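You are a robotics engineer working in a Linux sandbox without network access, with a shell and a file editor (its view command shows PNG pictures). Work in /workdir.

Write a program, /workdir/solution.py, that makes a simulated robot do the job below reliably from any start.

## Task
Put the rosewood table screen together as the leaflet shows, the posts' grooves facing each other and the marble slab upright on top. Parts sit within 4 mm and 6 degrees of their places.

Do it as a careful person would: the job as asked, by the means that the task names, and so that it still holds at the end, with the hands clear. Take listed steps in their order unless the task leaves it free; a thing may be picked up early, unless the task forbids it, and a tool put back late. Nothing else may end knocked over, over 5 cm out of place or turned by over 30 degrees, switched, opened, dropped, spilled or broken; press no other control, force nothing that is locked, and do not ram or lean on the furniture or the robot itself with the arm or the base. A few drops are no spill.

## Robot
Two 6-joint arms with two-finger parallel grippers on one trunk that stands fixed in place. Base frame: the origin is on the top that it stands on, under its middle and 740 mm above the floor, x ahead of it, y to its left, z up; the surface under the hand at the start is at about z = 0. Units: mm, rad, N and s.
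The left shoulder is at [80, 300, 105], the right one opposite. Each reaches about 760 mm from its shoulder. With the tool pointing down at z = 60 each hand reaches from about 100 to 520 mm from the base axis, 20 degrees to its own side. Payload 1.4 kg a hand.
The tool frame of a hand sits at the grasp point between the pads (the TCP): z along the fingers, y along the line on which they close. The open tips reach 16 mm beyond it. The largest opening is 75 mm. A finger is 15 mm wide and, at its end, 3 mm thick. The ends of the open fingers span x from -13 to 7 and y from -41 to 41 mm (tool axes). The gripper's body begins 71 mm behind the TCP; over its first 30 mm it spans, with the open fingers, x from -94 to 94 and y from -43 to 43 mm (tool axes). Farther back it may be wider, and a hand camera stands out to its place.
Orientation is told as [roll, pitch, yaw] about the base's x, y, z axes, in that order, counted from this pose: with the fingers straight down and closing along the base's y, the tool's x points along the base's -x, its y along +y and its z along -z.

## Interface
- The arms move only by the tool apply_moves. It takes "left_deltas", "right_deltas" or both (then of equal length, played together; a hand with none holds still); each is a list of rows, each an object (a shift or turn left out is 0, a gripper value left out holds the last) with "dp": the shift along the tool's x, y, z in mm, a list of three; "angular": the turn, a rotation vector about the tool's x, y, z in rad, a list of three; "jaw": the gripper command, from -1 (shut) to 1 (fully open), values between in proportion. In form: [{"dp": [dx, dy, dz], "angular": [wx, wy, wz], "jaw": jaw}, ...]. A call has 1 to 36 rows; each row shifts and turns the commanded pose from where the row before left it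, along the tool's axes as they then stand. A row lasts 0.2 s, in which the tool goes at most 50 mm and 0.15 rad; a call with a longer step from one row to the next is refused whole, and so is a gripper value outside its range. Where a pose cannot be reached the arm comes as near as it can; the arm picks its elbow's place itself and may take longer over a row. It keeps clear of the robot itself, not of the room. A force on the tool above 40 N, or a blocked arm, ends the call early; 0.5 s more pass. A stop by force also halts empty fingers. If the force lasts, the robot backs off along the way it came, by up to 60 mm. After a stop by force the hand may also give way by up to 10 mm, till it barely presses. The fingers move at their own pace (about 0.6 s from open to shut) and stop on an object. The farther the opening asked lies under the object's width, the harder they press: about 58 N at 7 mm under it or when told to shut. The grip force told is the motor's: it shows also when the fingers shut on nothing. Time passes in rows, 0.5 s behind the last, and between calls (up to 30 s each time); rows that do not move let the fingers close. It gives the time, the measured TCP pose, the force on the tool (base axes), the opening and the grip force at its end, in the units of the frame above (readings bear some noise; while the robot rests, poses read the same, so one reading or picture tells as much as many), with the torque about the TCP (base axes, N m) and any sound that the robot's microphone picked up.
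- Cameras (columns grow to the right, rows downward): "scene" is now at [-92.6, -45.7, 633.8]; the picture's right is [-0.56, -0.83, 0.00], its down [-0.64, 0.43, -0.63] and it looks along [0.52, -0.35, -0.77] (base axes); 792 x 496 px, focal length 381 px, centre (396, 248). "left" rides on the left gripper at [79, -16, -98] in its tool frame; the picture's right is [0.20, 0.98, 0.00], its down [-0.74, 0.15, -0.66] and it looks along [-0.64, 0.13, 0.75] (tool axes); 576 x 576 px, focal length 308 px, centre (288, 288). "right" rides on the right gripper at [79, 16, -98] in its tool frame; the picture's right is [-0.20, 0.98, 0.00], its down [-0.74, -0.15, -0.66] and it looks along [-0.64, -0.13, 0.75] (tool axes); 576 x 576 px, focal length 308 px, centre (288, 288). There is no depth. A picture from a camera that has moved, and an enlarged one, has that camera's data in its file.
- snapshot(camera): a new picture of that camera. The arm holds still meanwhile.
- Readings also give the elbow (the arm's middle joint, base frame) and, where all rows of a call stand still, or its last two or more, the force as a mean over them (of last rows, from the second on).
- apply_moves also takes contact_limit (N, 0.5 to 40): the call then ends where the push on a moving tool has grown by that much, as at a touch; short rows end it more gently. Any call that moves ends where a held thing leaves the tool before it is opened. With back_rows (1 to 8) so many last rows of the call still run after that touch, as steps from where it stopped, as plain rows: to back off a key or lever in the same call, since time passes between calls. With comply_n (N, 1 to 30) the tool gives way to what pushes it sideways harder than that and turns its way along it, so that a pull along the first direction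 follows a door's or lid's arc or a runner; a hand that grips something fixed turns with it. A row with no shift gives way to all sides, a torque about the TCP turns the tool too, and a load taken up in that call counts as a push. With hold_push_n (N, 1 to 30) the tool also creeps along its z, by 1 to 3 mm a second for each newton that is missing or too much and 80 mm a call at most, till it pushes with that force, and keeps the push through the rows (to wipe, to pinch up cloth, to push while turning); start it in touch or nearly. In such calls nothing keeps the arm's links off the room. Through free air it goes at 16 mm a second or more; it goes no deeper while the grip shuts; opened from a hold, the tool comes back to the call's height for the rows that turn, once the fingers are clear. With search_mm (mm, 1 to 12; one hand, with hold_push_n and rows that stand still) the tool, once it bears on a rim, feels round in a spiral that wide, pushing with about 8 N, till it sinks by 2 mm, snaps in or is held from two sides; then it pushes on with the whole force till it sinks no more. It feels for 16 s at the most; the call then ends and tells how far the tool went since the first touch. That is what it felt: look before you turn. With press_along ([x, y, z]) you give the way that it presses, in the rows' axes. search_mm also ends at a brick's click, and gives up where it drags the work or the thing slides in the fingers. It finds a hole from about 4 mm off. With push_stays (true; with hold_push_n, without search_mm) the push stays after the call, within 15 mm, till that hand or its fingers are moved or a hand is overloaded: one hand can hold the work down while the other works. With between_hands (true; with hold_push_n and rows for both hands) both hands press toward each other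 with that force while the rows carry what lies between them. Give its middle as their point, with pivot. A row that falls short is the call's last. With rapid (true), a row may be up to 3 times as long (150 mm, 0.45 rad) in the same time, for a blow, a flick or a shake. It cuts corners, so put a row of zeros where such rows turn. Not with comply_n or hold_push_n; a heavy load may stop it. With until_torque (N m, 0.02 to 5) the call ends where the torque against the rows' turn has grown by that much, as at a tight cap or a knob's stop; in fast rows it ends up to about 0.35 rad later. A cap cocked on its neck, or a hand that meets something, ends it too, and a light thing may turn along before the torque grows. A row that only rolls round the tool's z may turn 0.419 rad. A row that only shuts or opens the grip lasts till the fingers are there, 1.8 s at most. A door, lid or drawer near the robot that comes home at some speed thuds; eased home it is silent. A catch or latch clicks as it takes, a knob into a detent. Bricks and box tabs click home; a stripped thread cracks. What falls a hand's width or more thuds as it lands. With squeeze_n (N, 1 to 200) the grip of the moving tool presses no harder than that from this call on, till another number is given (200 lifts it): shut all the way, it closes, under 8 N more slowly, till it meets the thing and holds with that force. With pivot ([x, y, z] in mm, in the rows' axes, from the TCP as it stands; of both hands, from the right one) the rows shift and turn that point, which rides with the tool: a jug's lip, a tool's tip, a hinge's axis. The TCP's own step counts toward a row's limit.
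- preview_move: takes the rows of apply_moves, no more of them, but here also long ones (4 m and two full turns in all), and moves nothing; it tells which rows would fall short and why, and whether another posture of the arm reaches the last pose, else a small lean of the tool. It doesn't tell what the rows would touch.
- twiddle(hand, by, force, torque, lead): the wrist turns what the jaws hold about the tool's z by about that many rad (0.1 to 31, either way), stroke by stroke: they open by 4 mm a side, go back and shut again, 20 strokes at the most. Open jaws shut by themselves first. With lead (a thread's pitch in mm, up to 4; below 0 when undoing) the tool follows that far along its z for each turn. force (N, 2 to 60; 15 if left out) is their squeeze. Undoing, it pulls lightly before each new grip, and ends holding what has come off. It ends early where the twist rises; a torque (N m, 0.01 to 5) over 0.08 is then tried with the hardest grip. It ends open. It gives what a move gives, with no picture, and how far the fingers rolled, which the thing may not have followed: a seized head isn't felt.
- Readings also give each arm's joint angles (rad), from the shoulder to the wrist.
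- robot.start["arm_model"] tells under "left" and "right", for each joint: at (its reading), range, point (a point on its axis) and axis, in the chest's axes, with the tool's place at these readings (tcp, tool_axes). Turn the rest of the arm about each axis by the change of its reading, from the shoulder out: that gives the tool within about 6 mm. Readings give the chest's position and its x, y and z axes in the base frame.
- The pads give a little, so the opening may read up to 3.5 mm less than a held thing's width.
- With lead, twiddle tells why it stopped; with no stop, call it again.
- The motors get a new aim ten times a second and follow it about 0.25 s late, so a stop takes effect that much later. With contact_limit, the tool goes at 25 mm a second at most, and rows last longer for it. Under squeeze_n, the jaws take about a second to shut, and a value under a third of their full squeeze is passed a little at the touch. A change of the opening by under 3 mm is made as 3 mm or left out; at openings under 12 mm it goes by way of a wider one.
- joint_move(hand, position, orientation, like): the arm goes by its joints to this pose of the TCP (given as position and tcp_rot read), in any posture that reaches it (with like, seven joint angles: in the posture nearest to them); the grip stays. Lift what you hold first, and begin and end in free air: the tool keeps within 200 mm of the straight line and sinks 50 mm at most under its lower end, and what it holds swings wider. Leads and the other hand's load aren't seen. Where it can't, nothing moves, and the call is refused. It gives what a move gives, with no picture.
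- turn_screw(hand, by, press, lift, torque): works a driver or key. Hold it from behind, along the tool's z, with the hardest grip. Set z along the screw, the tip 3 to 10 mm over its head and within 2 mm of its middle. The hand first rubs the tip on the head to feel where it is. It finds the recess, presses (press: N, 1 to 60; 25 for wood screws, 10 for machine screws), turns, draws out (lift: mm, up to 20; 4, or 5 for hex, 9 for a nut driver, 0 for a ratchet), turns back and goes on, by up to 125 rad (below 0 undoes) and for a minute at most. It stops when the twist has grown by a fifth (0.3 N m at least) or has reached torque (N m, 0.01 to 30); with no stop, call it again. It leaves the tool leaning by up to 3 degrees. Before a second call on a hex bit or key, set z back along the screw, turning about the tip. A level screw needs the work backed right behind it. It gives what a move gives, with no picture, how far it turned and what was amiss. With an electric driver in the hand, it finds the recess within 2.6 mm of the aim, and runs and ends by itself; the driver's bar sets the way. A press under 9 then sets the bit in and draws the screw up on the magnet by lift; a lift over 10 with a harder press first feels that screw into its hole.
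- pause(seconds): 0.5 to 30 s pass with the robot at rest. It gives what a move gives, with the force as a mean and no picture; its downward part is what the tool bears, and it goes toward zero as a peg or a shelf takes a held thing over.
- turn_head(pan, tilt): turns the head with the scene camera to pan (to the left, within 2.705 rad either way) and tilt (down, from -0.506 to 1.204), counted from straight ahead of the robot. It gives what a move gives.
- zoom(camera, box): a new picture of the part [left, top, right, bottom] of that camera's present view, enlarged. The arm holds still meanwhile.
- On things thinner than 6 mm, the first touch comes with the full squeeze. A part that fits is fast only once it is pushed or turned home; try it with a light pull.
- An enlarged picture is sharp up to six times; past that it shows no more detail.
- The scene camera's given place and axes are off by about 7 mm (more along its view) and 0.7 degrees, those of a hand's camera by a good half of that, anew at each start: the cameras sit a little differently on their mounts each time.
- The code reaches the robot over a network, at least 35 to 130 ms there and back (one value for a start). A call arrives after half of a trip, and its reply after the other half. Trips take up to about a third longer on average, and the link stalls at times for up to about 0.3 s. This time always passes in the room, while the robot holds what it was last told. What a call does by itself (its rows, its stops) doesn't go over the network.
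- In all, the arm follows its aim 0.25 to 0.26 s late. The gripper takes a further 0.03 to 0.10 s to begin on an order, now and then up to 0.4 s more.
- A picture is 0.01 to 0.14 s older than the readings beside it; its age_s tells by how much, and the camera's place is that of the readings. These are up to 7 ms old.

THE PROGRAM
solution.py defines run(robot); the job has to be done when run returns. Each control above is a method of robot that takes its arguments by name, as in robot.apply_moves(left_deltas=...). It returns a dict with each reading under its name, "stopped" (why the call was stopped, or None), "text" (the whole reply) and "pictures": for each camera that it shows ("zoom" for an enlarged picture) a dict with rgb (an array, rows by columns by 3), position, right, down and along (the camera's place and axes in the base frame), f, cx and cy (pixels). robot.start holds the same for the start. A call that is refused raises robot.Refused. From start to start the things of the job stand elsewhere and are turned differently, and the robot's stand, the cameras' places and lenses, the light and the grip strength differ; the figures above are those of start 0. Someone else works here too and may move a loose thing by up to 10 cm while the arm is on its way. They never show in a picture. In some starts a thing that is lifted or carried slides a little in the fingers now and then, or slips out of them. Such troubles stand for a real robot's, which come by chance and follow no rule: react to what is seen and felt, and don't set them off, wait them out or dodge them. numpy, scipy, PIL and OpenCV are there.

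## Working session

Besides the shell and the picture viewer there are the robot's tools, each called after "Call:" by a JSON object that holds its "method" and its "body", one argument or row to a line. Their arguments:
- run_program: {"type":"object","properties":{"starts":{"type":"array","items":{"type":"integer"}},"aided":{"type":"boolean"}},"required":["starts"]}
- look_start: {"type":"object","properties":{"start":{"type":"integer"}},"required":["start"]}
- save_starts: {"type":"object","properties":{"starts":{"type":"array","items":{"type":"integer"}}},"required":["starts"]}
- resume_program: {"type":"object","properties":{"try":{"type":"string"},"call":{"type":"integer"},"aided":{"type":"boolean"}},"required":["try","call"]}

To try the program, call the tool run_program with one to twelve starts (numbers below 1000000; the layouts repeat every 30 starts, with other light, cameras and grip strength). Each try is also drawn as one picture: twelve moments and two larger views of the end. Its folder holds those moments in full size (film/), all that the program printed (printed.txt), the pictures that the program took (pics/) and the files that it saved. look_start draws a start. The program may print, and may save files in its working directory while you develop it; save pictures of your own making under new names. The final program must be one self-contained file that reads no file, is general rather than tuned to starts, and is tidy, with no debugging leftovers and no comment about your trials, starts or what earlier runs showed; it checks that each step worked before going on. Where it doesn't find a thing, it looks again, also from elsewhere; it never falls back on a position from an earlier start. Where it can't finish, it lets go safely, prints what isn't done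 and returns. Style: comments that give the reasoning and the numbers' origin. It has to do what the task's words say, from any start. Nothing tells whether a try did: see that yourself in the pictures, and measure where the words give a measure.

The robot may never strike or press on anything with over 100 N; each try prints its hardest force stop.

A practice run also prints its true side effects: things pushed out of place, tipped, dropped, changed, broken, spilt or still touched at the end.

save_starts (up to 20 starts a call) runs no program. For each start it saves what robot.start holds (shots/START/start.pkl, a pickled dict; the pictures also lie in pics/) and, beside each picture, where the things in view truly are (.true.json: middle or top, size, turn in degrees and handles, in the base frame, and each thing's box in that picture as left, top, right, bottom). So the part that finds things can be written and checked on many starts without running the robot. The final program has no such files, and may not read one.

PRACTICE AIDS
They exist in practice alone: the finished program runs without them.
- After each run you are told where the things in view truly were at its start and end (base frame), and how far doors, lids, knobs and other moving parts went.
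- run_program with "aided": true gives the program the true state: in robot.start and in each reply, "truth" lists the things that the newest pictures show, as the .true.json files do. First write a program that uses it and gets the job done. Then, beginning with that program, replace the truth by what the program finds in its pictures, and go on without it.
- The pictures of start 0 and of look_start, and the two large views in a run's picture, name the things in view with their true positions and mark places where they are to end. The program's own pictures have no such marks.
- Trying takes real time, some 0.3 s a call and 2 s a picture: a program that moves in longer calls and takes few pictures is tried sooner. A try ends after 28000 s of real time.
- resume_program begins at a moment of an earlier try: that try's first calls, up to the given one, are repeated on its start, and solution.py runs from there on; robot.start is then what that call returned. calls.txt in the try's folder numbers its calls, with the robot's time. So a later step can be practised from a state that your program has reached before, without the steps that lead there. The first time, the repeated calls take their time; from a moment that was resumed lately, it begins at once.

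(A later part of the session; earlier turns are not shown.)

```bash
cd /workdir; cat src/a_geometry.py src/b_parts.py src/c_body.py
```

```text
"""Put the rosewood table screen together.

The leaflet's order is: stand, two posts, four brackets, panel, cross rail, marble slab.  Every
joint has about 0.5 mm of play and a chamfer of about 1.5 mm, while the arms' readings are off by
up to 20 mm.  So the program
  - fits edge models of the parts to pictures, and feeds the fits to one Kalman filter that holds
    the poses of the parts together with the errors of the arms and cameras;
  - plans each step (arm, grasp, way) against a relief of the table, and shifts or turns the stand
    where the wrists could not reach a seat otherwise;
  - lets each part down by position alone: the arms are so soft that an aim a few millimetres
    below a touch presses with a few newtons;
  - looks at each result, and plans the next step from what it sees.

Units are mm, rad and N.  A pose is a 4 x 4 matrix; a twist is three shifts and a rotation vector.
"""
import functools
import itertools
from collections import namedtuple

import cv2
import numpy as np
from scipy.spatial import ConvexHull
from scipy.spatial.transform import Rotation

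DEG = np.pi / 180
X, Y, Z = 0, 1, 2


class Trouble(Exception):
    """A step has gone wrong; what to do next has to be planned afresh."""


# ---------------------------------------------------------------------------------------------
# Rigid motions
# ---------------------------------------------------------------------------------------------

def shift(x=0.0, y=0.0, z=0.0):
    """Pose of a pure shift; arrays give an array of poses."""
    place = np.stack(np.broadcast_arrays(x, y, z), -1)
    pose = np.tile(np.eye(4), place.shape[:-1] + (1, 1))
    pose[..., :3, 3] = place
    return pose


def turn(axis, angle):
    """Pose of a pure turn about a coordinate axis; an array gives an array of poses."""
    pose = np.tile(np.eye(4), np.shape(angle) + (1, 1))
    i, j = (axis + 1) % 3, (axis + 2) % 3
    pose[..., i, i] = pose[..., j, j] = np.cos(angle)
    pose[..., j, i] = np.sin(angle)
    pose[..., i, j] = -np.sin(angle)
    return pose


def make_pose(rotation, place=(0, 0, 0)):
    pose = np.eye(4)
    pose[:3, :3], pose[:3, 3] = rotation, place
    return pose


def twist(motion):
    return make_pose(cv2.Rodrigues(np.array(motion[3:], float))[0], motion[:3])


def untwist(pose):
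    return np.r_[pose[:3, 3], Rotation.from_matrix(pose[:3, :3]).as_rotvec()]


def inverse(pose):
    return make_pose(pose[:3, :3].T, -pose[:3, :3].T @ pose[:3, 3])


def apply(pose, points):
    """The points moved by a pose, or by each of an array of poses."""
    return points @ np.swapaxes(pose[..., :3, :3], -1, -2) + pose[..., None, :3, 3]


def adjoint(pose):
    """Matrix that carries a twist from the pose's own frame to its parent's."""
    rotation = pose[:3, :3]
    return np.block([[rotation, np.cross(pose[:3, 3], rotation.T).T], [np.zeros((3, 3)), rotation]])


def gap(a, b):
    """Distance and angle between two poses."""
    motion = untwist(inverse(a) @ b)
    return np.linalg.norm(motion[:3]), np.linalg.norm(motion[3:])


def straight(a, b, step, angle=0.1):
    """Poses on the straight way from a to b, without a, at most a step and an angle apart."""
    motion = untwist(inverse(a) @ b)
    count = int(max(np.linalg.norm(motion[:3]) / step, np.linalg.norm(motion[3:]) / angle)) + 1
    return np.array([a @ twist(motion * k / count) for k in range(1, count + 1)])


def unit(vectors):
    return vectors / (np.linalg.norm(vectors, axis=-1, keepdims=True) + 1e-12)


# ---------------------------------------------------------------------------------------------
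# Shapes: unions of convex solids, each given by its corners
# ---------------------------------------------------------------------------------------------

def box(xs, ys, zs):
    return np.array(list(itertools.product(xs, ys, zs)), float)


def prism(outline, axis, ends):
    return np.array([np.insert(np.array(p, float), axis, end) for end in ends for p in outline])


def rod(centre, radius, axis, ends):
    """Eight-sided stand-in for a cylinder."""
    angles = (np.arange(8) + 0.5) * np.pi / 4
    return prism(centre + radius * np.c_[np.cos(angles), np.sin(angles)], axis, ends)


def chamfered(half_x, half_y, zs, below=(0, 0), above=(0, 0)):
    """Upright bar whose ends are chamfered by (width, height)."""
    levels = {(zs[0], below[0]), (zs[0] + below[1], 0), (zs[1] - above[1], 0), (zs[1], above[0])}
    return np.vstack([box((cut - half_x, half_x - cut), (cut - half_y, half_y - cut), [z])
                      for z, cut in sorted(levels)])


def both(solids, axis):
    """The solids and their mirror images."""
    return solids + [solid * (1 - 2 * np.eye(3)[axis]) for solid in solids]


def faces_of(solids):
    """Outward face planes, an array of solids by faces by 4, filled up with repeats."""
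    found = []
    for solid in solids:
        planes = ConvexHull(solid).equations
        same = np.abs(planes[:, None] - planes).max(2) < 1e-5
        found.append(planes[~np.tril(same, -1).any(1)])
    most = max(map(len, found))
    return np.array([planes[np.arange(most) % len(planes)] for planes in found])


class Body:
    """Solids with their faces, and a skin of points about a step apart for clearance checks."""

    def __init__(self, solids, step):
        self.solids, self.faces = solids, faces_of(solids)
        self.corners = np.vstack(solids)
        self.centre = (self.corners.min(0) + self.corners.max(0)) / 2
        self.radius = np.linalg.norm(self.corners - self.centre, axis=1).max()
        points = []
        for solid in solids:
            for a, b, c in solid[ConvexHull(solid).simplices]:
                n = int(2 * max(np.linalg.norm(side) for side in (a - b, b - c, c - a)) / step) + 1
                i, j = np.tril_indices(n + 1)
                points.append(a + np.outer(i, b - a) / n + np.outer(j, c - b) / n)
        points = np.vstack(points)
        thinned = points[np.unique(points // step, axis=0, return_index=True)[1]]
        self.skin = np.vstack([self.corners, thinned])

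    def holds(self, points, grow=0.0):
        return ((self.faces[..., :3] @ points.T + self.faces[..., 3:]).max(1) < grow).any(0)

    def hides(self, eye, points, grow=0.0, beyond=1.0):
        """Whether it meets the lines of sight to the points, lengthened `beyond` times."""
        hidden = np.zeros(len(points), bool)
        near = np.linalg.norm(np.cross(unit(points - eye), self.centre - eye), axis=1)
        near = near < self.radius + 2 * grow
        if near.any():
            rate = self.faces[..., :3] @ (points[near] - eye).T
            rate[np.abs(rate) < 1e-9] = 1e-9
            cross = (grow - self.faces[..., :3] @ eye - self.faces[..., 3])[..., None] / rate
            enters = np.where(rate < 0, cross, 0).max(1)
            leaves = np.where(rate > 0, cross, beyond).min(1)
            hidden[near] = (np.maximum(enters, 0) < np.minimum(leaves, beyond)).any(0)
        return hidden


class Shape(Body):
    """A thing's body, with sample points along the edges that a camera can see.

    `holes` add the rims of mortises.  Edges of the solids numbered in `rounded` show only where
    they are the outline.
    """

    def __init__(self, solids, colour, holes=(), rounded=(), step=2.0):
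        super().__init__(solids, 3 * step)
        self.colour = colour
        samples = []
        for number, solid in enumerate([*solids, *holes]):
            planes = faces_of([solid])[0]
            on = np.abs(solid @ planes[:, :3].T + planes[:, 3]) < 1e-5
            for i, j in itertools.combinations(range(len(solid)), 2):
                length = np.linalg.norm(solid[j] - solid[i])
                if (on[i] & on[j]).sum() >= 2 and length > 2.4:
                    way = (solid[j] - solid[i]) / length
                    count = max(1, round((length - 1.5) / step))
                    for along in 0.75 + (np.arange(count) + 0.5) / count * (length - 1.5):
                        samples.append([*(solid[i] + along * way), *way, count, number in rounded])
        samples = np.array(samples)
        # Where solids join flush there is no edge: half of a small circle round it is material.
        points, ways = samples[:, :3], samples[:, 3:6]
        across = unit(np.cross(ways, [0.31, 0.57, 0.76]))
        circle = np.vstack([points + 0.1 * (np.cos(a) * across + np.sin(a) * np.cross(ways, across))
                            for a in np.arange(36) * 10 * DEG])
        material = self.holds(circle) & ~Body(holes, 10).holds(circle) if holes else self.holds(circle)
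        filled = material.reshape(36, -1).mean(0)
        samples = samples[(np.abs(filled - 0.5) > 0.06) & (filled > 0.05) & (filled < 0.9)]
        self.points, self.ways = samples[:, :3], samples[:, 3:6]
        self.siblings, self.rounded = samples[:, 6], samples[:, 7] > 0

    def seen_from(self, eye):
        """Which samples show from the eye, and which of them are on the outline."""
        sight = unit(self.points - eye)
        across = np.cross(sight, self.ways)
        shown = (np.linalg.norm(across, axis=1) > 0.3) & ~self.hides(eye, self.points - 0.5 * sight)
        outline = np.zeros(len(shown), bool)
        points, across = self.points[shown], 0.3 * unit(across[shown])
        outline[shown] = (self.hides(eye, points + across, beyond=3)
                          != self.hides(eye, points - across, beyond=3))
        return shown & (outline | ~self.rounded), outline


# ---------------------------------------------------------------------------------------------
# The kit.  All sizes were measured in enlarged pictures of the parts, to about 0.2 mm.
# ---------------------------------------------------------------------------------------------

FOOT_TOP = 27.6        # height of the stand's feet and beam
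POST_X = 78.0          # centre mortises, from the middle of the stand
BRACKET_Y = 29.0       # outer mortises, from the middle of a foot
POST_LENGTH = 125.0    # above the shoulder
PANEL_HEIGHT = 38.4
RAIL_HEIGHT = 16.0
SLAB_HEIGHT = 165.0
HOLDER_TOP = 20.8
LEAFLET_TOP = (135.0, 265.0)    # its upper edge, behind and above the lower one


def stand_shape():
    """x along the beam, origin on the table."""
    width = (64.1, 92.0)
    end = prism([(47.8, 0), (63.3, 0), (63.3, 9), (60.9, 16.7), (47.8, 24)], X, width)
    foot = [box(width, (-47.8, 47.8), (3.9, FOOT_TOP))]
    foot += both([end, box(width, (34.5, 47.8), (0, 3.9))], Y)
    beam = box((-64.1, 64.1), (-8.8, 8.8), (14, FOOT_TOP))
    mortises = [box((-6.25, 6.25), (-6.25, 6.25), (9, FOOT_TOP)) + [POST_X, 0, 0]]
    mortises += both([box((-4.25, 4.25), (-9.25, 9.25), (13, FOOT_TOP)) + [POST_X, BRACKET_Y, 0]], Y)
    return Shape(both(foot, X) + [beam], 'rosewood', holes=both(mortises, X))


def post_shape():
    """Upright, groove toward +x, origin at the shoulder above the square tenon."""
    length = (0, POST_LENGTH)
    return Shape([box((-9, 4), (-10, 10), length), *both([box((4, 9), (4.5, 10), length)], Y),
                  chamfered(6, 6, (-18, 0), below=(1.5, 2))], 'rosewood')


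def bracket_shape():
    """Upright, straight edge toward +x, origin at the shoulder above the tenon."""
    carved = [(-16.5, 0), (-17.5, 7), (-13.5, 14.5), (-5.8, 20.5), (-5.5, 31), (-2, 40), (6, 45),
              (7, 55), (11.5, 62), (17.9, 62.7)]
    slices = [prism([low, high, (18, high[1]), (18, low[1])], Y, (-4, 4))
              for low, high in zip(carved, carved[1:])]
    return Shape(slices + [chamfered(9, 4, (-14, 0), below=(1.3, 2))], 'boxwood')


def panel_shape():
    """x along it, origin under its middle (as for the rail and the slab)."""
    return Shape([chamfered(73.5, 4, (0, PANEL_HEIGHT), (1.3, 2.5), (1.3, 2.5))], 'boxwood')


def rail_shape():
    section = [(y * side, z) for side in (-1, 1) for y, z in ((7.8, 0), (9, 1.2), (9, 14.8), (7.8, 16))]
    return Shape([prism(section, X, (-68.2, 68.2)),
                  chamfered(73.5, 4, (0, RAIL_HEIGHT), (1.3, 2), (1.3, 2))], 'rosewood', rounded=[0])


def slab_shape():
    return Shape([box((-67.8, 67.8), (-7, 7), (0, SLAB_HEIGHT)),
                  chamfered(73.5, 4, (0, 70), below=(1.3, 2.5))], 'rosewood')


def holder_shape():
    """x from the brackets toward the slab, origin on the table under the panel."""
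    return Shape([box((-71.7, 64.6), (-86, 86), (0, HOLDER_TOP))], 'boxwood')


def leaflet_shape():
    """An easel, y away from the reader, origin under the middle of its front edge."""
    ridge = [np.multiply(LEAFLET_TOP, k / 6) for k in range(7)] + [(193, 0)]
    slices = [np.unique(prism([a, b, (b[0], 0), (a[0], 0)], X, (-210, 210)), axis=0)
              for a, b in zip(ridge, ridge[1:])]
    return Shape(slices, 'paper', step=8.0)


SHAPES = {'stand': stand_shape(), 'post': post_shape(), 'bracket': bracket_shape(),
          'panel': panel_shape(), 'rail': rail_shape(), 'slab': slab_shape(),
          'holder': holder_shape(), 'leaflet': leaflet_shape()}


def kind_of(name):
    """Things and seats of one kind are told apart by a number: 'post1', 'post2'."""
    return name.rstrip('0123456789')


def shape_of(name):
    return SHAPES[kind_of(name)]


# How things rest on the table, with the middle of their footprint over the origin.
RESTS = {'post': [shift(53.5, 0, 9) @ turn(Y, -90 * DEG)],
         **{kind: [np.eye(4)] for kind in ('stand', 'rail', 'holder', 'leaflet')}}

# Where the parts stand in the holder as it is delivered.
SLOTS = {**{f'bracket{n + 1}': shift(-48, y, HOLDER_TOP) for n, y in enumerate((-60, -20, 20, 60))},
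         'panel': shift(0, 0, 6) @ turn(Z, 90 * DEG), 'slab': shift(46.4, 0, 6) @ turn(Z, 90 * DEG)}

# Where they belong on the stand: grooves and straight edges face inward.
SEATS = {'post1': shift(POST_X, 0, FOOT_TOP) @ turn(Z, np.pi), 'post2': shift(-POST_X, 0, FOOT_TOP),
         **{f'bracket{n + 1}': shift(x * POST_X, y * BRACKET_Y, FOOT_TOP) @ turn(Z, -y * 90 * DEG)
            for n, (x, y) in enumerate(((1, 1), (-1, 1), (1, -1), (-1, -1)))},
         'panel': shift(z=FOOT_TOP), 'rail': shift(z=FOOT_TOP + PANEL_HEIGHT),
         'slab': shift(z=FOOT_TOP + PANEL_HEIGHT + RAIL_HEIGHT)}
ORDER = ('post', 'bracket', 'panel', 'rail', 'slab')

# How far a part travels from the mouth of its mortise or grooves down to its seat.
TRAVEL = {'post': 18.0, 'bracket': 14.0, 'panel': POST_LENGTH, 'rail': POST_LENGTH - PANEL_HEIGHT,
          'slab': POST_LENGTH - PANEL_HEIGHT - RAIL_HEIGHT}

# Turns that leave a part as it was.
HALF_TURN = turn(Z, np.pi)
SYMMETRIES = {'post': [np.eye(4)], 'bracket': [np.eye(4)], 'panel': [np.eye(4), HALF_TURN],
              'rail': [np.eye(4), HALF_TURN], 'slab': [np.eye(4), HALF_TURN]}


# ---------------------------------------------------------------------------------------------
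# The robot's body.  Link lengths and joint ranges are those of robot.start["arm_model"]; the
# angles here are counted as yaw, shoulder, elbow, wrist pitch, wrist side and roll.
# ---------------------------------------------------------------------------------------------

SIDES = ('right', 'left')
BASES = {'right': np.array([60.0, -300, 0]), 'left': np.array([60.0, 300, 0])}
JOINT_LOW = np.array([-2.58, -1.536, 0.035, -1.536, -1.536, -2.059])
JOINT_HIGH = np.array([2.58, 2.059, 3.054, 1.536, 1.536, 2.059])
JOINT_AXES = (Z, Y, Y, Y, X, Z)
SHOULDER, UPPER_ARM, FOREARM, WRIST_DROP = (20.0, 105.0), 264.0, (245.0, 60.0), 74.0
WRIST_TO_TCP = np.array([44.0, 0, 166.25])
PARKED = np.array([0, -0.35, 1.4, 1.4, 0, 0])    # drawn in, with the hand 300 mm up
FINGERS_DOWN = turn(Y, np.pi)    # the tool's orientation at roll, pitch and yaw 0


def link_poses(side, q):
    """Poses of turret, upper arm, forearm, the three wrist links and the tool; q may be an array."""
    turret = shift(*BASES[side]) @ turn(Z, q[..., 0])
    upper = turret @ shift(SHOULDER[0], 0, SHOULDER[1]) @ turn(Y, q[..., 1])
    fore = upper @ shift(z=UPPER_ARM) @ turn(Y, q[..., 2] - np.pi / 2)
    pitch = fore @ shift(FOREARM[0], 0, FOREARM[1]) @ turn(Y, q[..., 3] - np.pi / 2)
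    sway = pitch @ shift(z=-WRIST_DROP) @ turn(X, q[..., 4])
    roll = sway @ turn(Z, q[..., 5])
    return turret, upper, fore, pitch, sway, roll, roll @ FINGERS_DOWN @ shift(*WRIST_TO_TCP)


def tool_pose(side, q):
    return link_poses(side, q)[-1]


def joints_for(side, pose):
    """Joint angles for a tool pose, or an array of poses; NaN where it is too near or too far."""
    rotation = pose[..., :3, :3]
    x, y, z = np.moveaxis(pose[..., :3, 3] - rotation @ WRIST_TO_TCP - BASES[side], -1, 0)
    yaw = np.arctan2(y, x)
    cos, sin = np.cos(yaw)[..., None], np.sin(yaw)[..., None]
    outward = cos * rotation[..., 0, :] + sin * rotation[..., 1, :]
    sideways = cos * rotation[..., 1, :] - sin * rotation[..., 0, :]
    sway = np.arcsin(np.clip(sideways[..., 2], -1, 1))
    pitch = np.arctan2(-outward[..., 2], -rotation[..., 2, 2])
    roll = np.arctan2(-sideways[..., 0], sideways[..., 1])
    out = np.hypot(x, y) - SHOULDER[0] + WRIST_DROP * np.sin(pitch)
    up = z - SHOULDER[1] + WRIST_DROP * np.cos(pitch)
    fore, span = np.hypot(*FOREARM), np.hypot(out, up)
    # Nearly stretched, or with the wrist close to the turret's axis, the arm is hard to steer.
    span = np.where((span < 0.985 * (UPPER_ARM + fore)) & (np.hypot(x, y) > 110), span, np.nan)
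    at_shoulder = np.clip((UPPER_ARM ** 2 + span ** 2 - fore ** 2) / (2 * UPPER_ARM * span), -1, 1)
    at_elbow = np.clip((UPPER_ARM ** 2 + fore ** 2 - span ** 2) / (2 * UPPER_ARM * fore), -1, 1)
    shoulder = np.arctan2(out, up) - np.arccos(at_shoulder)
    elbow = np.pi - np.arccos(at_elbow) + np.arctan2(FOREARM[1], FOREARM[0])
    return np.stack([yaw, shoulder, elbow, pitch + np.pi - shoulder - elbow, sway, roll], -1)


def slack(q):
    """Angle to the nearest end of a joint's range; negative where the pose is out of reach."""
    return np.nan_to_num(np.minimum(q - JOINT_LOW, JOINT_HIGH - q).min(-1), nan=-1.0)


def leaning(azimuth, tilt, roll=0):
    """Tool whose fingers point down and, by the tilt, toward the azimuth (all in degrees).

    With roll 0 the camera is on the side opposite the azimuth: the low side, if tilt > 0.
    """
    return turn(Z, azimuth * DEG) @ turn(Y, -tilt * DEG) @ FINGERS_DOWN @ turn(Z, roll * DEG)


def finger_body(sign):
    """A finger in the tool frame, shut; from sections (z, x of the sloping back edge, thickness)."""
    pieces = (((17, -13, 3), (-10, -40, 9), (-28, -58, 16)),
              ((-28, -58, 16), (-44, -80, 32), (-50, -95, 33), (-60, -95, 33)))
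    return Body([np.vstack([box((back, 6), (0, sign * thick), [z]) for z, back, thick in sections])
                 for sections in pieces], 5)


def camera_body(y):
    stalk = np.vstack([box([-20], (-4, 4), (-121, -111)), box([84], (y - 5, y + 5), (-109, -99))])
    return Body([stalk, rod((85, -105), 14.5, Y, (y - 12, y + 12))], 6)


# Outlines of the hand and the links, measured in pictures and rounded outward.
FINGERS = {sign: finger_body(sign) for sign in (1, -1)}
PALM = Body([box((-95, 6), (-43, 43), (-75, -55)), box((-95, -70), (-14, 14), (-100, -75)),
             rod((-44, 0), 32, Z, (-190, -75))], 8)
CAMERAS = {'right': camera_body(17.5), 'left': camera_body(-17.5)}
TURRET = Body([rod((0, 0), 50, Z, (0, 140)), box((-32, 42), (-102, 102), (0, 8))], 30)
TRUNK = Body([rod((-5, 0), 58, Z, (0, 40)), rod((-15, 0), 45, Z, (0, 300))], 30)
LINKS = {1: Body([rod((0, 0), 38, Z, (-30, 230)), rod((0, UPPER_ARM), 44, Y, (-48, 48))], 25),
         2: Body([np.vstack([box((-25, 40), (-45, 45), (0, 80)), box([110], (-40, 40), (30, 90))]),
                  rod((0, FOREARM[1]), 34, X, (110, 280))], 25),
         3: Body([box((-38, 38), (-40, 40), (-74, 36)), rod((0, -WRIST_DROP), 37, X, (-40, 88))], 20)}


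def hand_bodies(side, opening):
    """The bodies of a hand with their poses in the tool frame."""
    return ([(finger, shift(y=sign * opening / 2)) for sign, finger in FINGERS.items()]
            + [(PALM, np.eye(4)), (CAMERAS[side], np.eye(4))])


@functools.lru_cache(None)
def hand_skin(side, opening):
    return np.vstack([apply(pose, body.skin) for body, pose in hand_bodies(side, opening)])


def arm_bodies(side, q, opening):
    """The moving bodies of an arm with their poses in the base frame."""
    links = link_poses(side, q)
    return ([(body, links[-1] @ pose) for body, pose in hand_bodies(side, opening)]
            + [(body, links[link]) for link, body in LINKS.items()])


FIXED_BODIES = [(TRUNK, np.eye(4))] + [(TURRET, shift(*base)) for base in BASES.values()]
```

```bash
cd /workdir; cat src/d_belief.py src/e_vision.py
```

```text
# ---------------------------------------------------------------------------------------------
# What is believed: where things are, and how the robot's readings err
# ---------------------------------------------------------------------------------------------

# A joint's true angle is its reading plus these terms.  Each row gives the spread, in degrees,
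# for the six joints; the sizes come from fitting the terms to many views of a thing at rest.
JOINT_TERMS = DEG * np.array([
    [1.2, 1.2, 1.2, 1.5, 1.2, 1.2],           # a fixed offset
    [0.0, 0.1, 0.2, 0.6, 0.6, 0.6],           # bending, per N m of the weight's torque
    [0.0, 0.4, 0.0, 0.3, 0.3, 0.2],           # play, taken up on the side of that torque
    [0.1, 0.1, 0.1, 0.15, 0.15, 0.4],         # play, taken up by the last motion
    [0.3, 0.3, 0.3, 0.3, 0.3, 0.3],           # per rad away from the working posture
    [0.1, 0.1, 0.12, 0.2, 0.2, 0.25]])        # the rest, which holds only near one posture
USUAL_BENDING = DEG * np.array([0, 0.03, 0.14, 0.6, 0, 0])
WORKING_POSTURE = np.array([0, 0.3, 1.6, 0.8, 0, 0])
REST_RANGE = 0.6       # rad of joint motion over which that rest is forgotten
# Rough weights in N: (link, weight, place in the link's frame).
LINK_WEIGHTS = ((1, 13.7, (0, 0, 132)), (2, 9.8, (122, 0, 30)), (3, 4.4, (0, 0, -74)),
                (4, 3.9, (0, 0, -30)), (6, 5.9, (-39, 0, -81)))


def spread(shifts, degrees):
    """Covariance of a twist from standard deviations along and about the axes."""
    return np.diag(np.r_[np.ones(3) * shifts, np.ones(3) * degrees * DEG] ** 2)


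def on_table(name, pose, millimetres, degrees):
    """Covariance, in its own frame, of a thing that can only shift and turn on the table."""
    into = adjoint(make_pose(pose[:3, :3].T, shape_of(name).centre))
    return into @ spread([millimetres, millimetres, 0.1], np.array([0.05, 0.05, degrees])) @ into.T


class Belief:
    """An error-state Kalman filter over a tree of frames.

    Cameras and things are nodes with a pose relative to a parent: the base (None), a hand, the
    head, the holder or the stand.  The hands' poses follow from the joint readings and the error
    terms above.  One fit of a thing in a picture corrects everything on the way between the two.
    """

    def __init__(self):
        self.cov = np.zeros((0, 0))
        self.slots, self.parent, self.local = {}, {}, {}
        self.terms, self.joints, self.lag, self.opening, self.load = {}, {}, {}, {}, {}
        for side in SIDES:
            self.reset(side, np.diag(JOINT_TERMS.ravel() ** 2))
            self.terms[side] = np.zeros(JOINT_TERMS.shape)
            self.terms[side][1] = USUAL_BENDING
            self.lag[side], self.load[side] = np.zeros(6), 0.0

    def reset(self, name, cov):
        """Forget how the name's error was tied to the others, and give it this covariance."""
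        if name not in self.slots:
            self.slots[name] = slice(len(self.cov), len(self.cov) + len(cov))
            self.cov = np.pad(self.cov, (0, len(cov)))
        slot = self.slots[name]
        self.cov[slot], self.cov[:, slot] = 0, 0
        self.cov[slot, slot] = cov

    def put(self, name, parent, pose, cov):
        self.parent[name], self.local[name] = parent, pose
        self.reset(name, cov)

    def drop(self, name):
        for member in self.family(name):
            del self.parent[member], self.local[member]

    def loosen(self, name, cov):
        self.cov[self.slots[name], self.slots[name]] += cov

    def things(self):
        return [name for name in self.parent if kind_of(name) in SHAPES]

    def family(self, name):
        return [name] + [other for other in self.things() if self.parent[other] == name]

    def scene(self):
        """Poses in the base frame of all things that are not in a hand."""
        return {name: self.pose(name) for name in self.things() if self.parent[name] not in SIDES}

    def read_arm(self, side, joints, aimed, opening):
        """Take in new readings of an arm, and the joint angles that it was aimed at."""
        moved = np.linalg.norm(joints - self.joints.get(side, joints))
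        keep = np.exp(-moved / REST_RANGE)
        rest = slice(self.slots[side].stop - 6, self.slots[side].stop)
        self.terms[side][-1] *= keep
        self.cov[rest] *= keep
        self.cov[:, rest] *= keep
        self.cov[rest, rest] += (1 - keep ** 2) * np.diag(JOINT_TERMS[-1] ** 2)
        self.joints[side], self.opening[side] = joints, opening
        self.lag[side] = np.tanh(np.nan_to_num(aimed - joints) / 0.004)

    def factors(self, side, q):
        """What each error term is multiplied by at these joint readings."""
        links = link_poses(side, q)
        weights = (*LINK_WEIGHTS, (6, self.load[side], (0, 0, 0)))
        torque = np.zeros(6)
        for link, weight, place in weights:
            point = links[link][:3] @ [*place, 1]
            for joint in range(min(link + 1, 6)):
                arm, axis = point - links[joint][:3, 3], links[joint][:3, JOINT_AXES[joint]]
                torque[joint] += weight * (arm[0] * axis[1] - arm[1] * axis[0]) / 1000
        return np.array([np.ones(6), torque, np.tanh(torque / 0.04), self.lag[side],
                         q - WORKING_POSTURE, np.ones(6)])

    def joint_error(self, side, q):
        return (self.terms[side] * self.factors(side, q)).sum(0)

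    def true_joints(self, side):
        return self.joints[side] + self.joint_error(side, self.joints[side])

    def frame(self, name):
        """Pose in the base frame, and its twist there for each error of the state."""
        rates = np.zeros((6, len(self.cov)))
        if name is None:
            return np.eye(4), rates
        if name in SIDES:
            factors = self.factors(name, self.joints[name])
            links = link_poses(name, self.joints[name] + (self.terms[name] * factors).sum(0))
            axes = np.array([adjoint(link)[:, 3 + axis] for link, axis in zip(links, JOINT_AXES)]).T
            rates[:, self.slots[name]] = np.hstack([axes * row for row in factors])
            return links[-1], rates
        pose, rates = self.frame(self.parent[name])
        pose = pose @ self.local[name]
        rates[:, self.slots[name]] = adjoint(pose)
        return pose, rates

    def pose(self, name):
        if name is None:
            return np.eye(4)
        if name in SIDES:
            return tool_pose(name, self.true_joints(name))
        return self.pose(self.parent[name]) @ self.local[name]

    def relative(self, observer, name):
        """The name's pose as seen from the observer, and its own-frame twist for each error."""
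        (near, near_rates), (far, far_rates) = self.frame(observer), self.frame(name)
        return inverse(near) @ far, adjoint(inverse(far)) @ (far_rates - near_rates)

    def doubt(self, observer, name):
        """Covariance of that relative pose."""
        rates = self.relative(observer, name)[1]
        return rates @ self.cov @ rates.T

    def observe(self, observer, name, measured, information):
        """Iterated Kalman update with a measured relative pose and its information matrix."""
        applied = np.zeros(len(self.cov))
        for _ in range(3):
            pose, rates = self.relative(observer, name)
            linked = self.cov @ rates.T
            gain = linked @ np.linalg.solve(np.eye(6) + information @ rates @ linked, information)
            step = gain @ (untwist(inverse(pose) @ measured) + rates @ applied) - applied
            applied += step
            for node in self.parent:
                self.local[node] = self.local[node] @ twist(step[self.slots[node]])
            for side in SIDES:
                self.terms[side] += step[self.slots[side]].reshape(JOINT_TERMS.shape)
        self.cov -= gain @ linked.T
        self.cov = (self.cov + self.cov.T) / 2

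    def bodies(self):
        """Name, body and pose of everything that can stand in a camera's way."""
        found = [(name, shape_of(name), self.pose(name)) for name in self.things()]
        for side in SIDES:
            found += [(side, *piece) for piece in
                      arm_bodies(side, self.true_joints(side), self.opening[side])]
        return found + [('trunk', *piece) for piece in FIXED_BODIES]


# ---------------------------------------------------------------------------------------------
# Seeing: fitting edge models to pictures, and searching pictures by colour
# ---------------------------------------------------------------------------------------------

Edges = namedtuple('Edges', 'points ways weights siblings')
Fit = namedtuple('Fit', 'pose information support shown')
MODEL_ERROR = 0.2      # mm by which one edge of a model may be off, all along it
PIXEL_ERROR = 0.4      # scatter of a single sample of an edge


def camera_pose(picture):
    axes = np.array([picture['right'], picture['down'], picture['along']], float).T
    return make_pose(Rotation.from_matrix(axes).as_matrix(), picture['position'])


class View:
    """One picture, taken by the camera that is this node of the belief."""

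    def __init__(self, camera, picture):
        self.camera, self.rgb = camera, picture['rgb'].astype(np.float32)
        self.focal = picture['f']
        self.middle = np.array([picture['cx'], picture['cy']]) - 0.5    # pixel centres are whole
        self.size = np.array(self.rgb.shape[1::-1])
        red, green, blue = np.moveaxis(self.rgb, 2, 0)
        # Rosewood in glare is as bright as the table, so colour differences count as edges too.
        channels = np.dstack([(red + green + blue) / 3, 1.2 * (red - green), 0.8 * (green - blue)])
        self.channels = cv2.GaussianBlur(channels, (0, 0), 0.8)

    def project(self, points):
        """Pixels of points given in the camera's frame."""
        return self.middle + self.focal * points[..., :2] / np.maximum(points[..., 2:], 1.0)

    def covers(self, points, border=4):
        pixels = self.project(points)
        return ((pixels > border) & (pixels < self.size - 1 - border)).all(-1) & (points[..., 2] > 20)

    def normals(self, pose, edges):
        """Pixels of the edge samples, the edges' unit normals there, and pixels per mm."""
        points = apply(pose, edges.points)
        pixels = self.project(points)
        along = unit(self.project(apply(pose, edges.points + 0.2 * edges.ways)) - pixels)
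        return pixels, along[:, ::-1] * [-1, 1], self.focal / np.maximum(points[:, 2], 1.0)

    def motion(self, pose, points):
        """Sideways motion of the points, in mm as the camera sees it, for each twist of the pose."""
        seen = apply(pose, points)
        across = (np.eye(3)[:2] - (seen[:, :2] / seen[:, 2:])[..., None] * np.eye(3)[2]) @ pose[:3, :3]
        return np.concatenate([across, np.cross(points[:, None], across)], 2)

    def nearest_edges(self, pixels, normals, reach):
        """The clearest edge within about `reach` pixels along each normal: pixel, clarity 0..1."""
        offsets = np.arange(-np.ceil(2.5 * reach + 1), np.ceil(2.5 * reach + 1) + 0.1, 0.5)
        profile = 0
        for beside in (-2.0, 0.0, 2.0):
            line = (pixels + beside * normals[:, ::-1] * [-1, 1])[:, None]
            line = (line + offsets[:, None] * normals[:, None]).astype(np.float32)
            profile = profile + cv2.remap(self.channels, line, None, cv2.INTER_LINEAR,
                                          borderMode=cv2.BORDER_REPLICATE) / 3
        slope = np.linalg.norm(profile[:, 4:] - profile[:, :-4], axis=2) / 2
        before, at, after, offsets = slope[:, :-2], slope[:, 1:-1], slope[:, 2:], offsets[3:-3]
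        peaks = np.where((at > after) & (at >= before), at, 0)
        best = np.arange(len(at)), (np.sqrt(peaks) * np.exp(-0.5 * (offsets / reach) ** 2)).argmax(1)
        bend = np.minimum(before[best] - 2 * at[best] + after[best], -1e-6)
        offset = offsets[best[1]] + np.clip(0.25 * (before[best] - after[best]) / bend, -0.25, 0.25)
        # A slope of 2.5 grey levels a pixel stands well out of the cameras' grain.
        return pixels + offset[:, None] * normals, peaks[best] ** 2 / (peaks[best] ** 2 + 2.5 ** 2)

    def edge_maps(self, factor, border):
        """Soft maps of the edges in eight directions, shrunk by a factor and given a border."""
        small = cv2.resize(self.channels, None, fx=factor, fy=factor, interpolation=cv2.INTER_AREA)
        small = cv2.GaussianBlur(small, (0, 0), 0.9)
        across, down = cv2.Sobel(small, -1, 1, 0) / 8, cv2.Sobel(small, -1, 0, 1) / 8
        slopes = [np.linalg.norm(across * np.cos(a) + down * np.sin(a), axis=2)
                  for a in np.arange(8, dtype=np.float32) * np.float32(np.pi / 8)]
        return [np.pad(np.tanh(np.maximum(slopes[k] - 0.5 * slopes[k - 4], 0) / 3), border)
                for k in range(8)]

    def colour(self, name):
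        """How much each pixel looks like a material, from its ratios to the picture's grey."""
        smooth = cv2.GaussianBlur(self.rgb, (0, 0), 0.8)
        logs = np.log((smooth / np.maximum(np.median(smooth[::4, ::4], (0, 1)), 1) + 0.08) / 1.08)
        red, yellow = logs[..., 0] - logs[..., 1], logs[..., :2].mean(2) - logs[..., 2]

        def ramp(value, low, high):
            return np.clip((value - low) / (high - low), 0, 1)

        # The grey table stays within 0.05 of 0; rosewood has red >= 0.1 even in glare and less
        # yellow than red; the pale woods have about twice as much yellow as red.
        if name == 'rosewood':
            return ramp(red, 0.03, 0.11) * ramp(1.3 * red - yellow, -0.08, 0.0)
        if name == 'boxwood':
            return ramp(yellow, 0.12, 0.25) * ramp(yellow - 1.4 * red, 0.0, 0.08)
        if name == 'paper':
            return ramp(logs.mean(2) + 2 * np.clip(yellow, 0, 0.15), 0.0, 1.1) * ramp(-yellow, -0.3, -0.2)
        return ramp(np.maximum(np.abs(red), np.abs(yellow) / 1.6), 0.12, 0.2)


def visible_edges(view, members, pose, others):
    """The edge samples that should show, and the share of the model's own that this is.

    `members` are shapes with their poses in one rigid frame, whose pose before the camera is
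    `pose`; `others` are bodies with their poses before the camera, and a margin for each.
    """
    parts, total = [], 0
    for shape, place in members:
        shown, outline = shape.seen_from(inverse(pose @ place)[:3, 3])
        total += shown.sum()
        seen = apply(pose @ place, shape.points)
        shown &= view.covers(seen)
        seen -= 0.5 * unit(seen)
        mates = [(body, pose @ at, 0.0) for body, at in members if at is not place]
        for body, at, margin in mates + others:
            back = inverse(at)
            shown[shown] = ~body.hides(back[:3, 3], apply(back, seen[shown]), margin)
        parts.append((apply(place, shape.points[shown]), shape.ways[shown] @ place[:3, :3].T,
                      np.where(outline[shown], 1.0, 0.5), shape.siblings[shown]))
    edges = Edges(*map(np.concatenate, zip(*parts)))
    return edges, len(edges.points) / max(total, 1)


def likely_poses(view, edges, pose, cov, count=3):
    """Poses, among those that the covariance allows, whose edges lie on edges of the picture.

    Mostly the model is just shifted in the picture, so every shift is tried; the changes of its
    look are covered by random draws.
    """
    edges = Edges(*(field[::len(edges.points) // 130 + 1] for field in edges))
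    motion = view.motion(pose, edges.points)
    common = motion.mean(0)
    scale = np.median(view.normals(pose, edges)[2])
    shifts = common @ cov @ common.T + 0.5 * np.eye(2)
    warp = np.sqrt(np.einsum('nik,kl,nil->', motion - common, cov, motion - common) / len(motion))
    factor = min(1.0, 1.6 / scale, 22 / (scale * np.sqrt(np.trace(shifts))))
    reach = int(2.8 * np.sqrt(shifts.diagonal().max()) * scale * factor) + 1
    maps = view.edge_maps(factor, reach)
    steps = np.arange(-reach, reach + 1) / (scale * factor)
    steps = np.dstack(np.meshgrid(steps, steps))
    unlikely = 0.006 * np.einsum('yxi,ij,yxj->yx', steps, np.linalg.inv(shifts), steps)
    follow = cov @ common.T @ np.linalg.inv(shifts)    # the likeliest twist for a shift
    random = np.random.default_rng(0)
    draws = random.multivariate_normal(np.zeros(6), 1.5 * cov, int(np.clip(10 * warp ** 2, 1, 90)))
    draws[0] = 0
    found = []
    for draw in draws - draws @ (follow @ common).T:
        pixels, normals, _ = view.normals(pose @ twist(draw), edges)
        bins = np.round(np.arctan2(normals[:, 1], normals[:, 0]) / (np.pi / 8)).astype(int) % 8
        score = np.zeros(unlikely.shape, np.float32)
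        for (x, y), k, weight in zip(((pixels + 0.5) * factor).astype(int), bins, edges.weights):
            patch = maps[k][y:y + 2 * reach + 1, x:x + 2 * reach + 1]
            if x >= 0 and y >= 0 and patch.shape == score.shape:
                score += patch if weight == 1 else weight * patch
        score = score / edges.weights.sum() - unlikely
        for _ in range(2):
            y, x = np.unravel_index(score.argmax(), score.shape)
            found.append((score[y, x], motion @ draw + steps[y, x]))
            score[max(y - 2, 0):y + 3, max(x - 2, 0):x + 3] = -1
    chosen = []
    for _, moved in sorted(found, key=lambda item: -item[0]):
        if len(chosen) < count and all(np.linalg.norm(moved - other, axis=1).mean() > 1.5 for other in chosen):
            chosen.append(moved)
    rates = motion.reshape(-1, 6)
    solve = np.linalg.solve(np.eye(6) + cov @ rates.T @ rates / 10, cov @ rates.T / 10)
    return [pose @ twist(solve @ moved.ravel()) for moved in chosen]


def refine(view, edges, pose, expected, cov, reaches):
    """Pull the model onto the nearest edges, which are sought within ever fewer mm."""
    prior = np.linalg.inv(cov)
    for reach in reaches:
        pixels, normals, scale = view.normals(pose, edges)
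        reach = max(reach * np.median(scale), 0.9)
        targets, clarity = view.nearest_edges(pixels, normals, reach)
        # The samples of one edge share its model error, so together they count as two.
        variance = (PIXEL_ERROR / scale) ** 2 + MODEL_ERROR ** 2 * np.maximum(edges.siblings / 2, 1)
        for _ in range(3):
            miss = ((targets - view.project(apply(pose, edges.points))) * normals).sum(1)
            agree = edges.weights * clarity / (1 + (miss / reach) ** 2) ** 2
            rates = np.einsum('ni,nik->nk', normals, view.motion(pose, edges.points))
            weighted = rates.T * (agree / variance)
            information = weighted @ rates
            pull = weighted @ (miss / scale) + prior @ untwist(inverse(pose) @ expected)
            pose = pose @ twist(np.linalg.solve(information + prior, pull))
    return pose, information, agree.sum() / edges.weights.sum()


def fit_model(view, members, expected, cov, others):
    """Fit the members, as one rigid body, near their expected pose; None if too little shows."""
    cov = cov + spread(0.05, 0.02)
    edges, _ = visible_edges(view, members, expected, others)
    if len(edges.points) < 20:
        return None
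    motion = view.motion(expected, edges.points)
    doubt = np.sqrt(np.einsum('nik,kl,nil->', motion, cov, motion) / len(motion))
    starts = [expected] + (likely_poses(view, edges, expected, cov) if doubt > 0.8 else [])

    def merit(result):
        off = untwist(inverse(expected) @ result[0])
        return result[2] - 0.003 * off @ np.linalg.solve(cov, off)

    pose = max((refine(view, edges, start, expected, cov, (min(doubt, 1.6), 1.0, 0.6))
                for start in starts), key=merit)[0]
    edges, shown = visible_edges(view, members, pose, others)
    if len(edges.points) < 20:
        return None
    return Fit(*refine(view, edges, pose, expected, cov, (0.6, 0.45, 0.4)), shown)


def probes(kind, rest):
    """Points that have the thing's colour, and pairs of points of which at least one has not."""
    random = np.random.default_rng(0)
    if kind == 'leaflet':
        # The blank margin of its face, and the air beside it.
        face = turn(X, -np.arctan2(*LEAFLET_TOP))
        height = np.hypot(*LEAFLET_TOP)
        rim = [(x, 0, z, 0, 0, sign) for x in np.linspace(-190, 190, 9) for z, sign in ((0, -1), (height, 1))]
        rim += [(210 * sign, 0, z, sign, 0, 0) for z in np.linspace(20, height - 20, 9) for sign in (-1, 1)]
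        rim = random.permutation(np.array(rim))
        outside = apply(face, rim[:, :3] + 10 * rim[:, 3:])
        return apply(face, rim[:, :3] - 8 * rim[:, 3:]), outside, outside
    shape = SHAPES[kind]
    corners = apply(rest, shape.corners)
    cloud = random.uniform(corners.min(0) - [12, 12, 0], corners.max(0) + [12, 12, 0], (6000, 3))
    own = apply(inverse(rest), cloud)
    inside = cloud[shape.holds(own, -2.5)][:36]
    skin = apply(rest, shape.skin)
    away = np.linalg.norm(cloud[:1500, None, :2] - skin[::3, :2], axis=2).min(1)
    ring = cloud[:1500][(away > 7) & (away < 11)] * [1, 1, 0]
    # As many at the ends as along the sides, or the table's wooden rim would pass for a post.
    bearings = np.arctan2(*(ring[:, :2] / np.abs(ring[:, :2]).max(0)).T)
    ring = ring[np.cos(bearings - np.arange(36)[:, None] * 137.5 * DEG).argmax(1)]
    # Seen at a slant the thing covers the table behind it, but not the air above that spot.
    return inside, ring, ring + [0, 0, corners[:, 2].max()]


def silhouettes(view, eye, bodies, grow):
    """Mask of the pixels that these bodies (with poses in the base frame) cover."""
    mask = np.zeros(view.rgb.shape[:2], np.uint8)
    for body, pose in bodies:
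        for solid in body.solids:
            seen = apply(inverse(eye) @ pose, solid)
            if (seen[:, 2] > 20).sum() >= 3:
                outline = cv2.convexHull(view.project(seen[seen[:, 2] > 20]).astype(np.int32))
                cv2.fillConvexPoly(mask, outline, 1)
                cv2.polylines(mask, [outline], True, 1, 2 * grow + 1)
    return mask > 0


def lookup(view, eye, image, points, default):
    """The image's values at points of the base frame; the default outside the picture."""
    seen = apply(inverse(eye), points)
    x, y = np.moveaxis(np.clip(view.project(seen) + 0.5, 0, view.size - 1).astype(int), -1, 0)
    return np.where(view.covers(seen, 0), image[y, x], default)


def search(view, eye, covered, kind, rest):
    """Places on the table where the colours fit the thing lying as `rest`: (score, pose), best first.

    Pixels that are `covered` by something known count neither for nor against it.
    """
    unknown = 0.3
    looks = np.where(covered, unknown, view.colour(SHAPES[kind].colour))
    inside, low, high = probes(kind, rest)
    # Cell and angle are such that a probe moves by less than its distance from the outline.
    cell = {'leaflet': 10, 'holder': 6}.get(kind, 4)
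    yaws = np.arange(0, 2 * np.pi, 1.4 * cell / SHAPES[kind].radius)
    spots = np.mgrid[-50:680:cell, -690:690:cell, 0:1].reshape(3, -1).T.astype(float)
    anchor = inside[np.linalg.norm(inside[:, :2], axis=1).argmin()] * [1, 1, 0]
    spots = spots[lookup(view, eye, looks, spots + [0, 0, inside[:, 2].min() + 4], 0) > 0.45]
    spots, turns = spots.repeat(len(yaws), 0), np.tile(np.arange(len(yaws)), len(spots))
    turned = [apply(turn(Z, yaws), points - anchor) for points in (inside, low, high)]
    for count, keep in ((4, 30000), (12, 3000), (36, 300)):
        on, near, above = (lookup(view, eye, looks, spots[:, None] + points[turns, :count], unknown)
                           for points in turned)
        score = on.mean(1) - np.minimum(near, above).mean(1)
        best = np.argsort(-score)[:keep]
        spots, turns, score = spots[best], turns[best], score[best]
    found = []
    for spot, k, value in zip(spots, turns, score):
        pose = shift(*spot) @ turn(Z, yaws[k]) @ shift(*-anchor) @ rest
        centre = pose[:3] @ [*SHAPES[kind].centre, 1]
        if all(np.linalg.norm(centre - other) > 0.35 * SHAPES[kind].radius for _, _, other in found):
            found.append((value, pose, centre))
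    return [(value, pose) for value, pose, _ in found]
```

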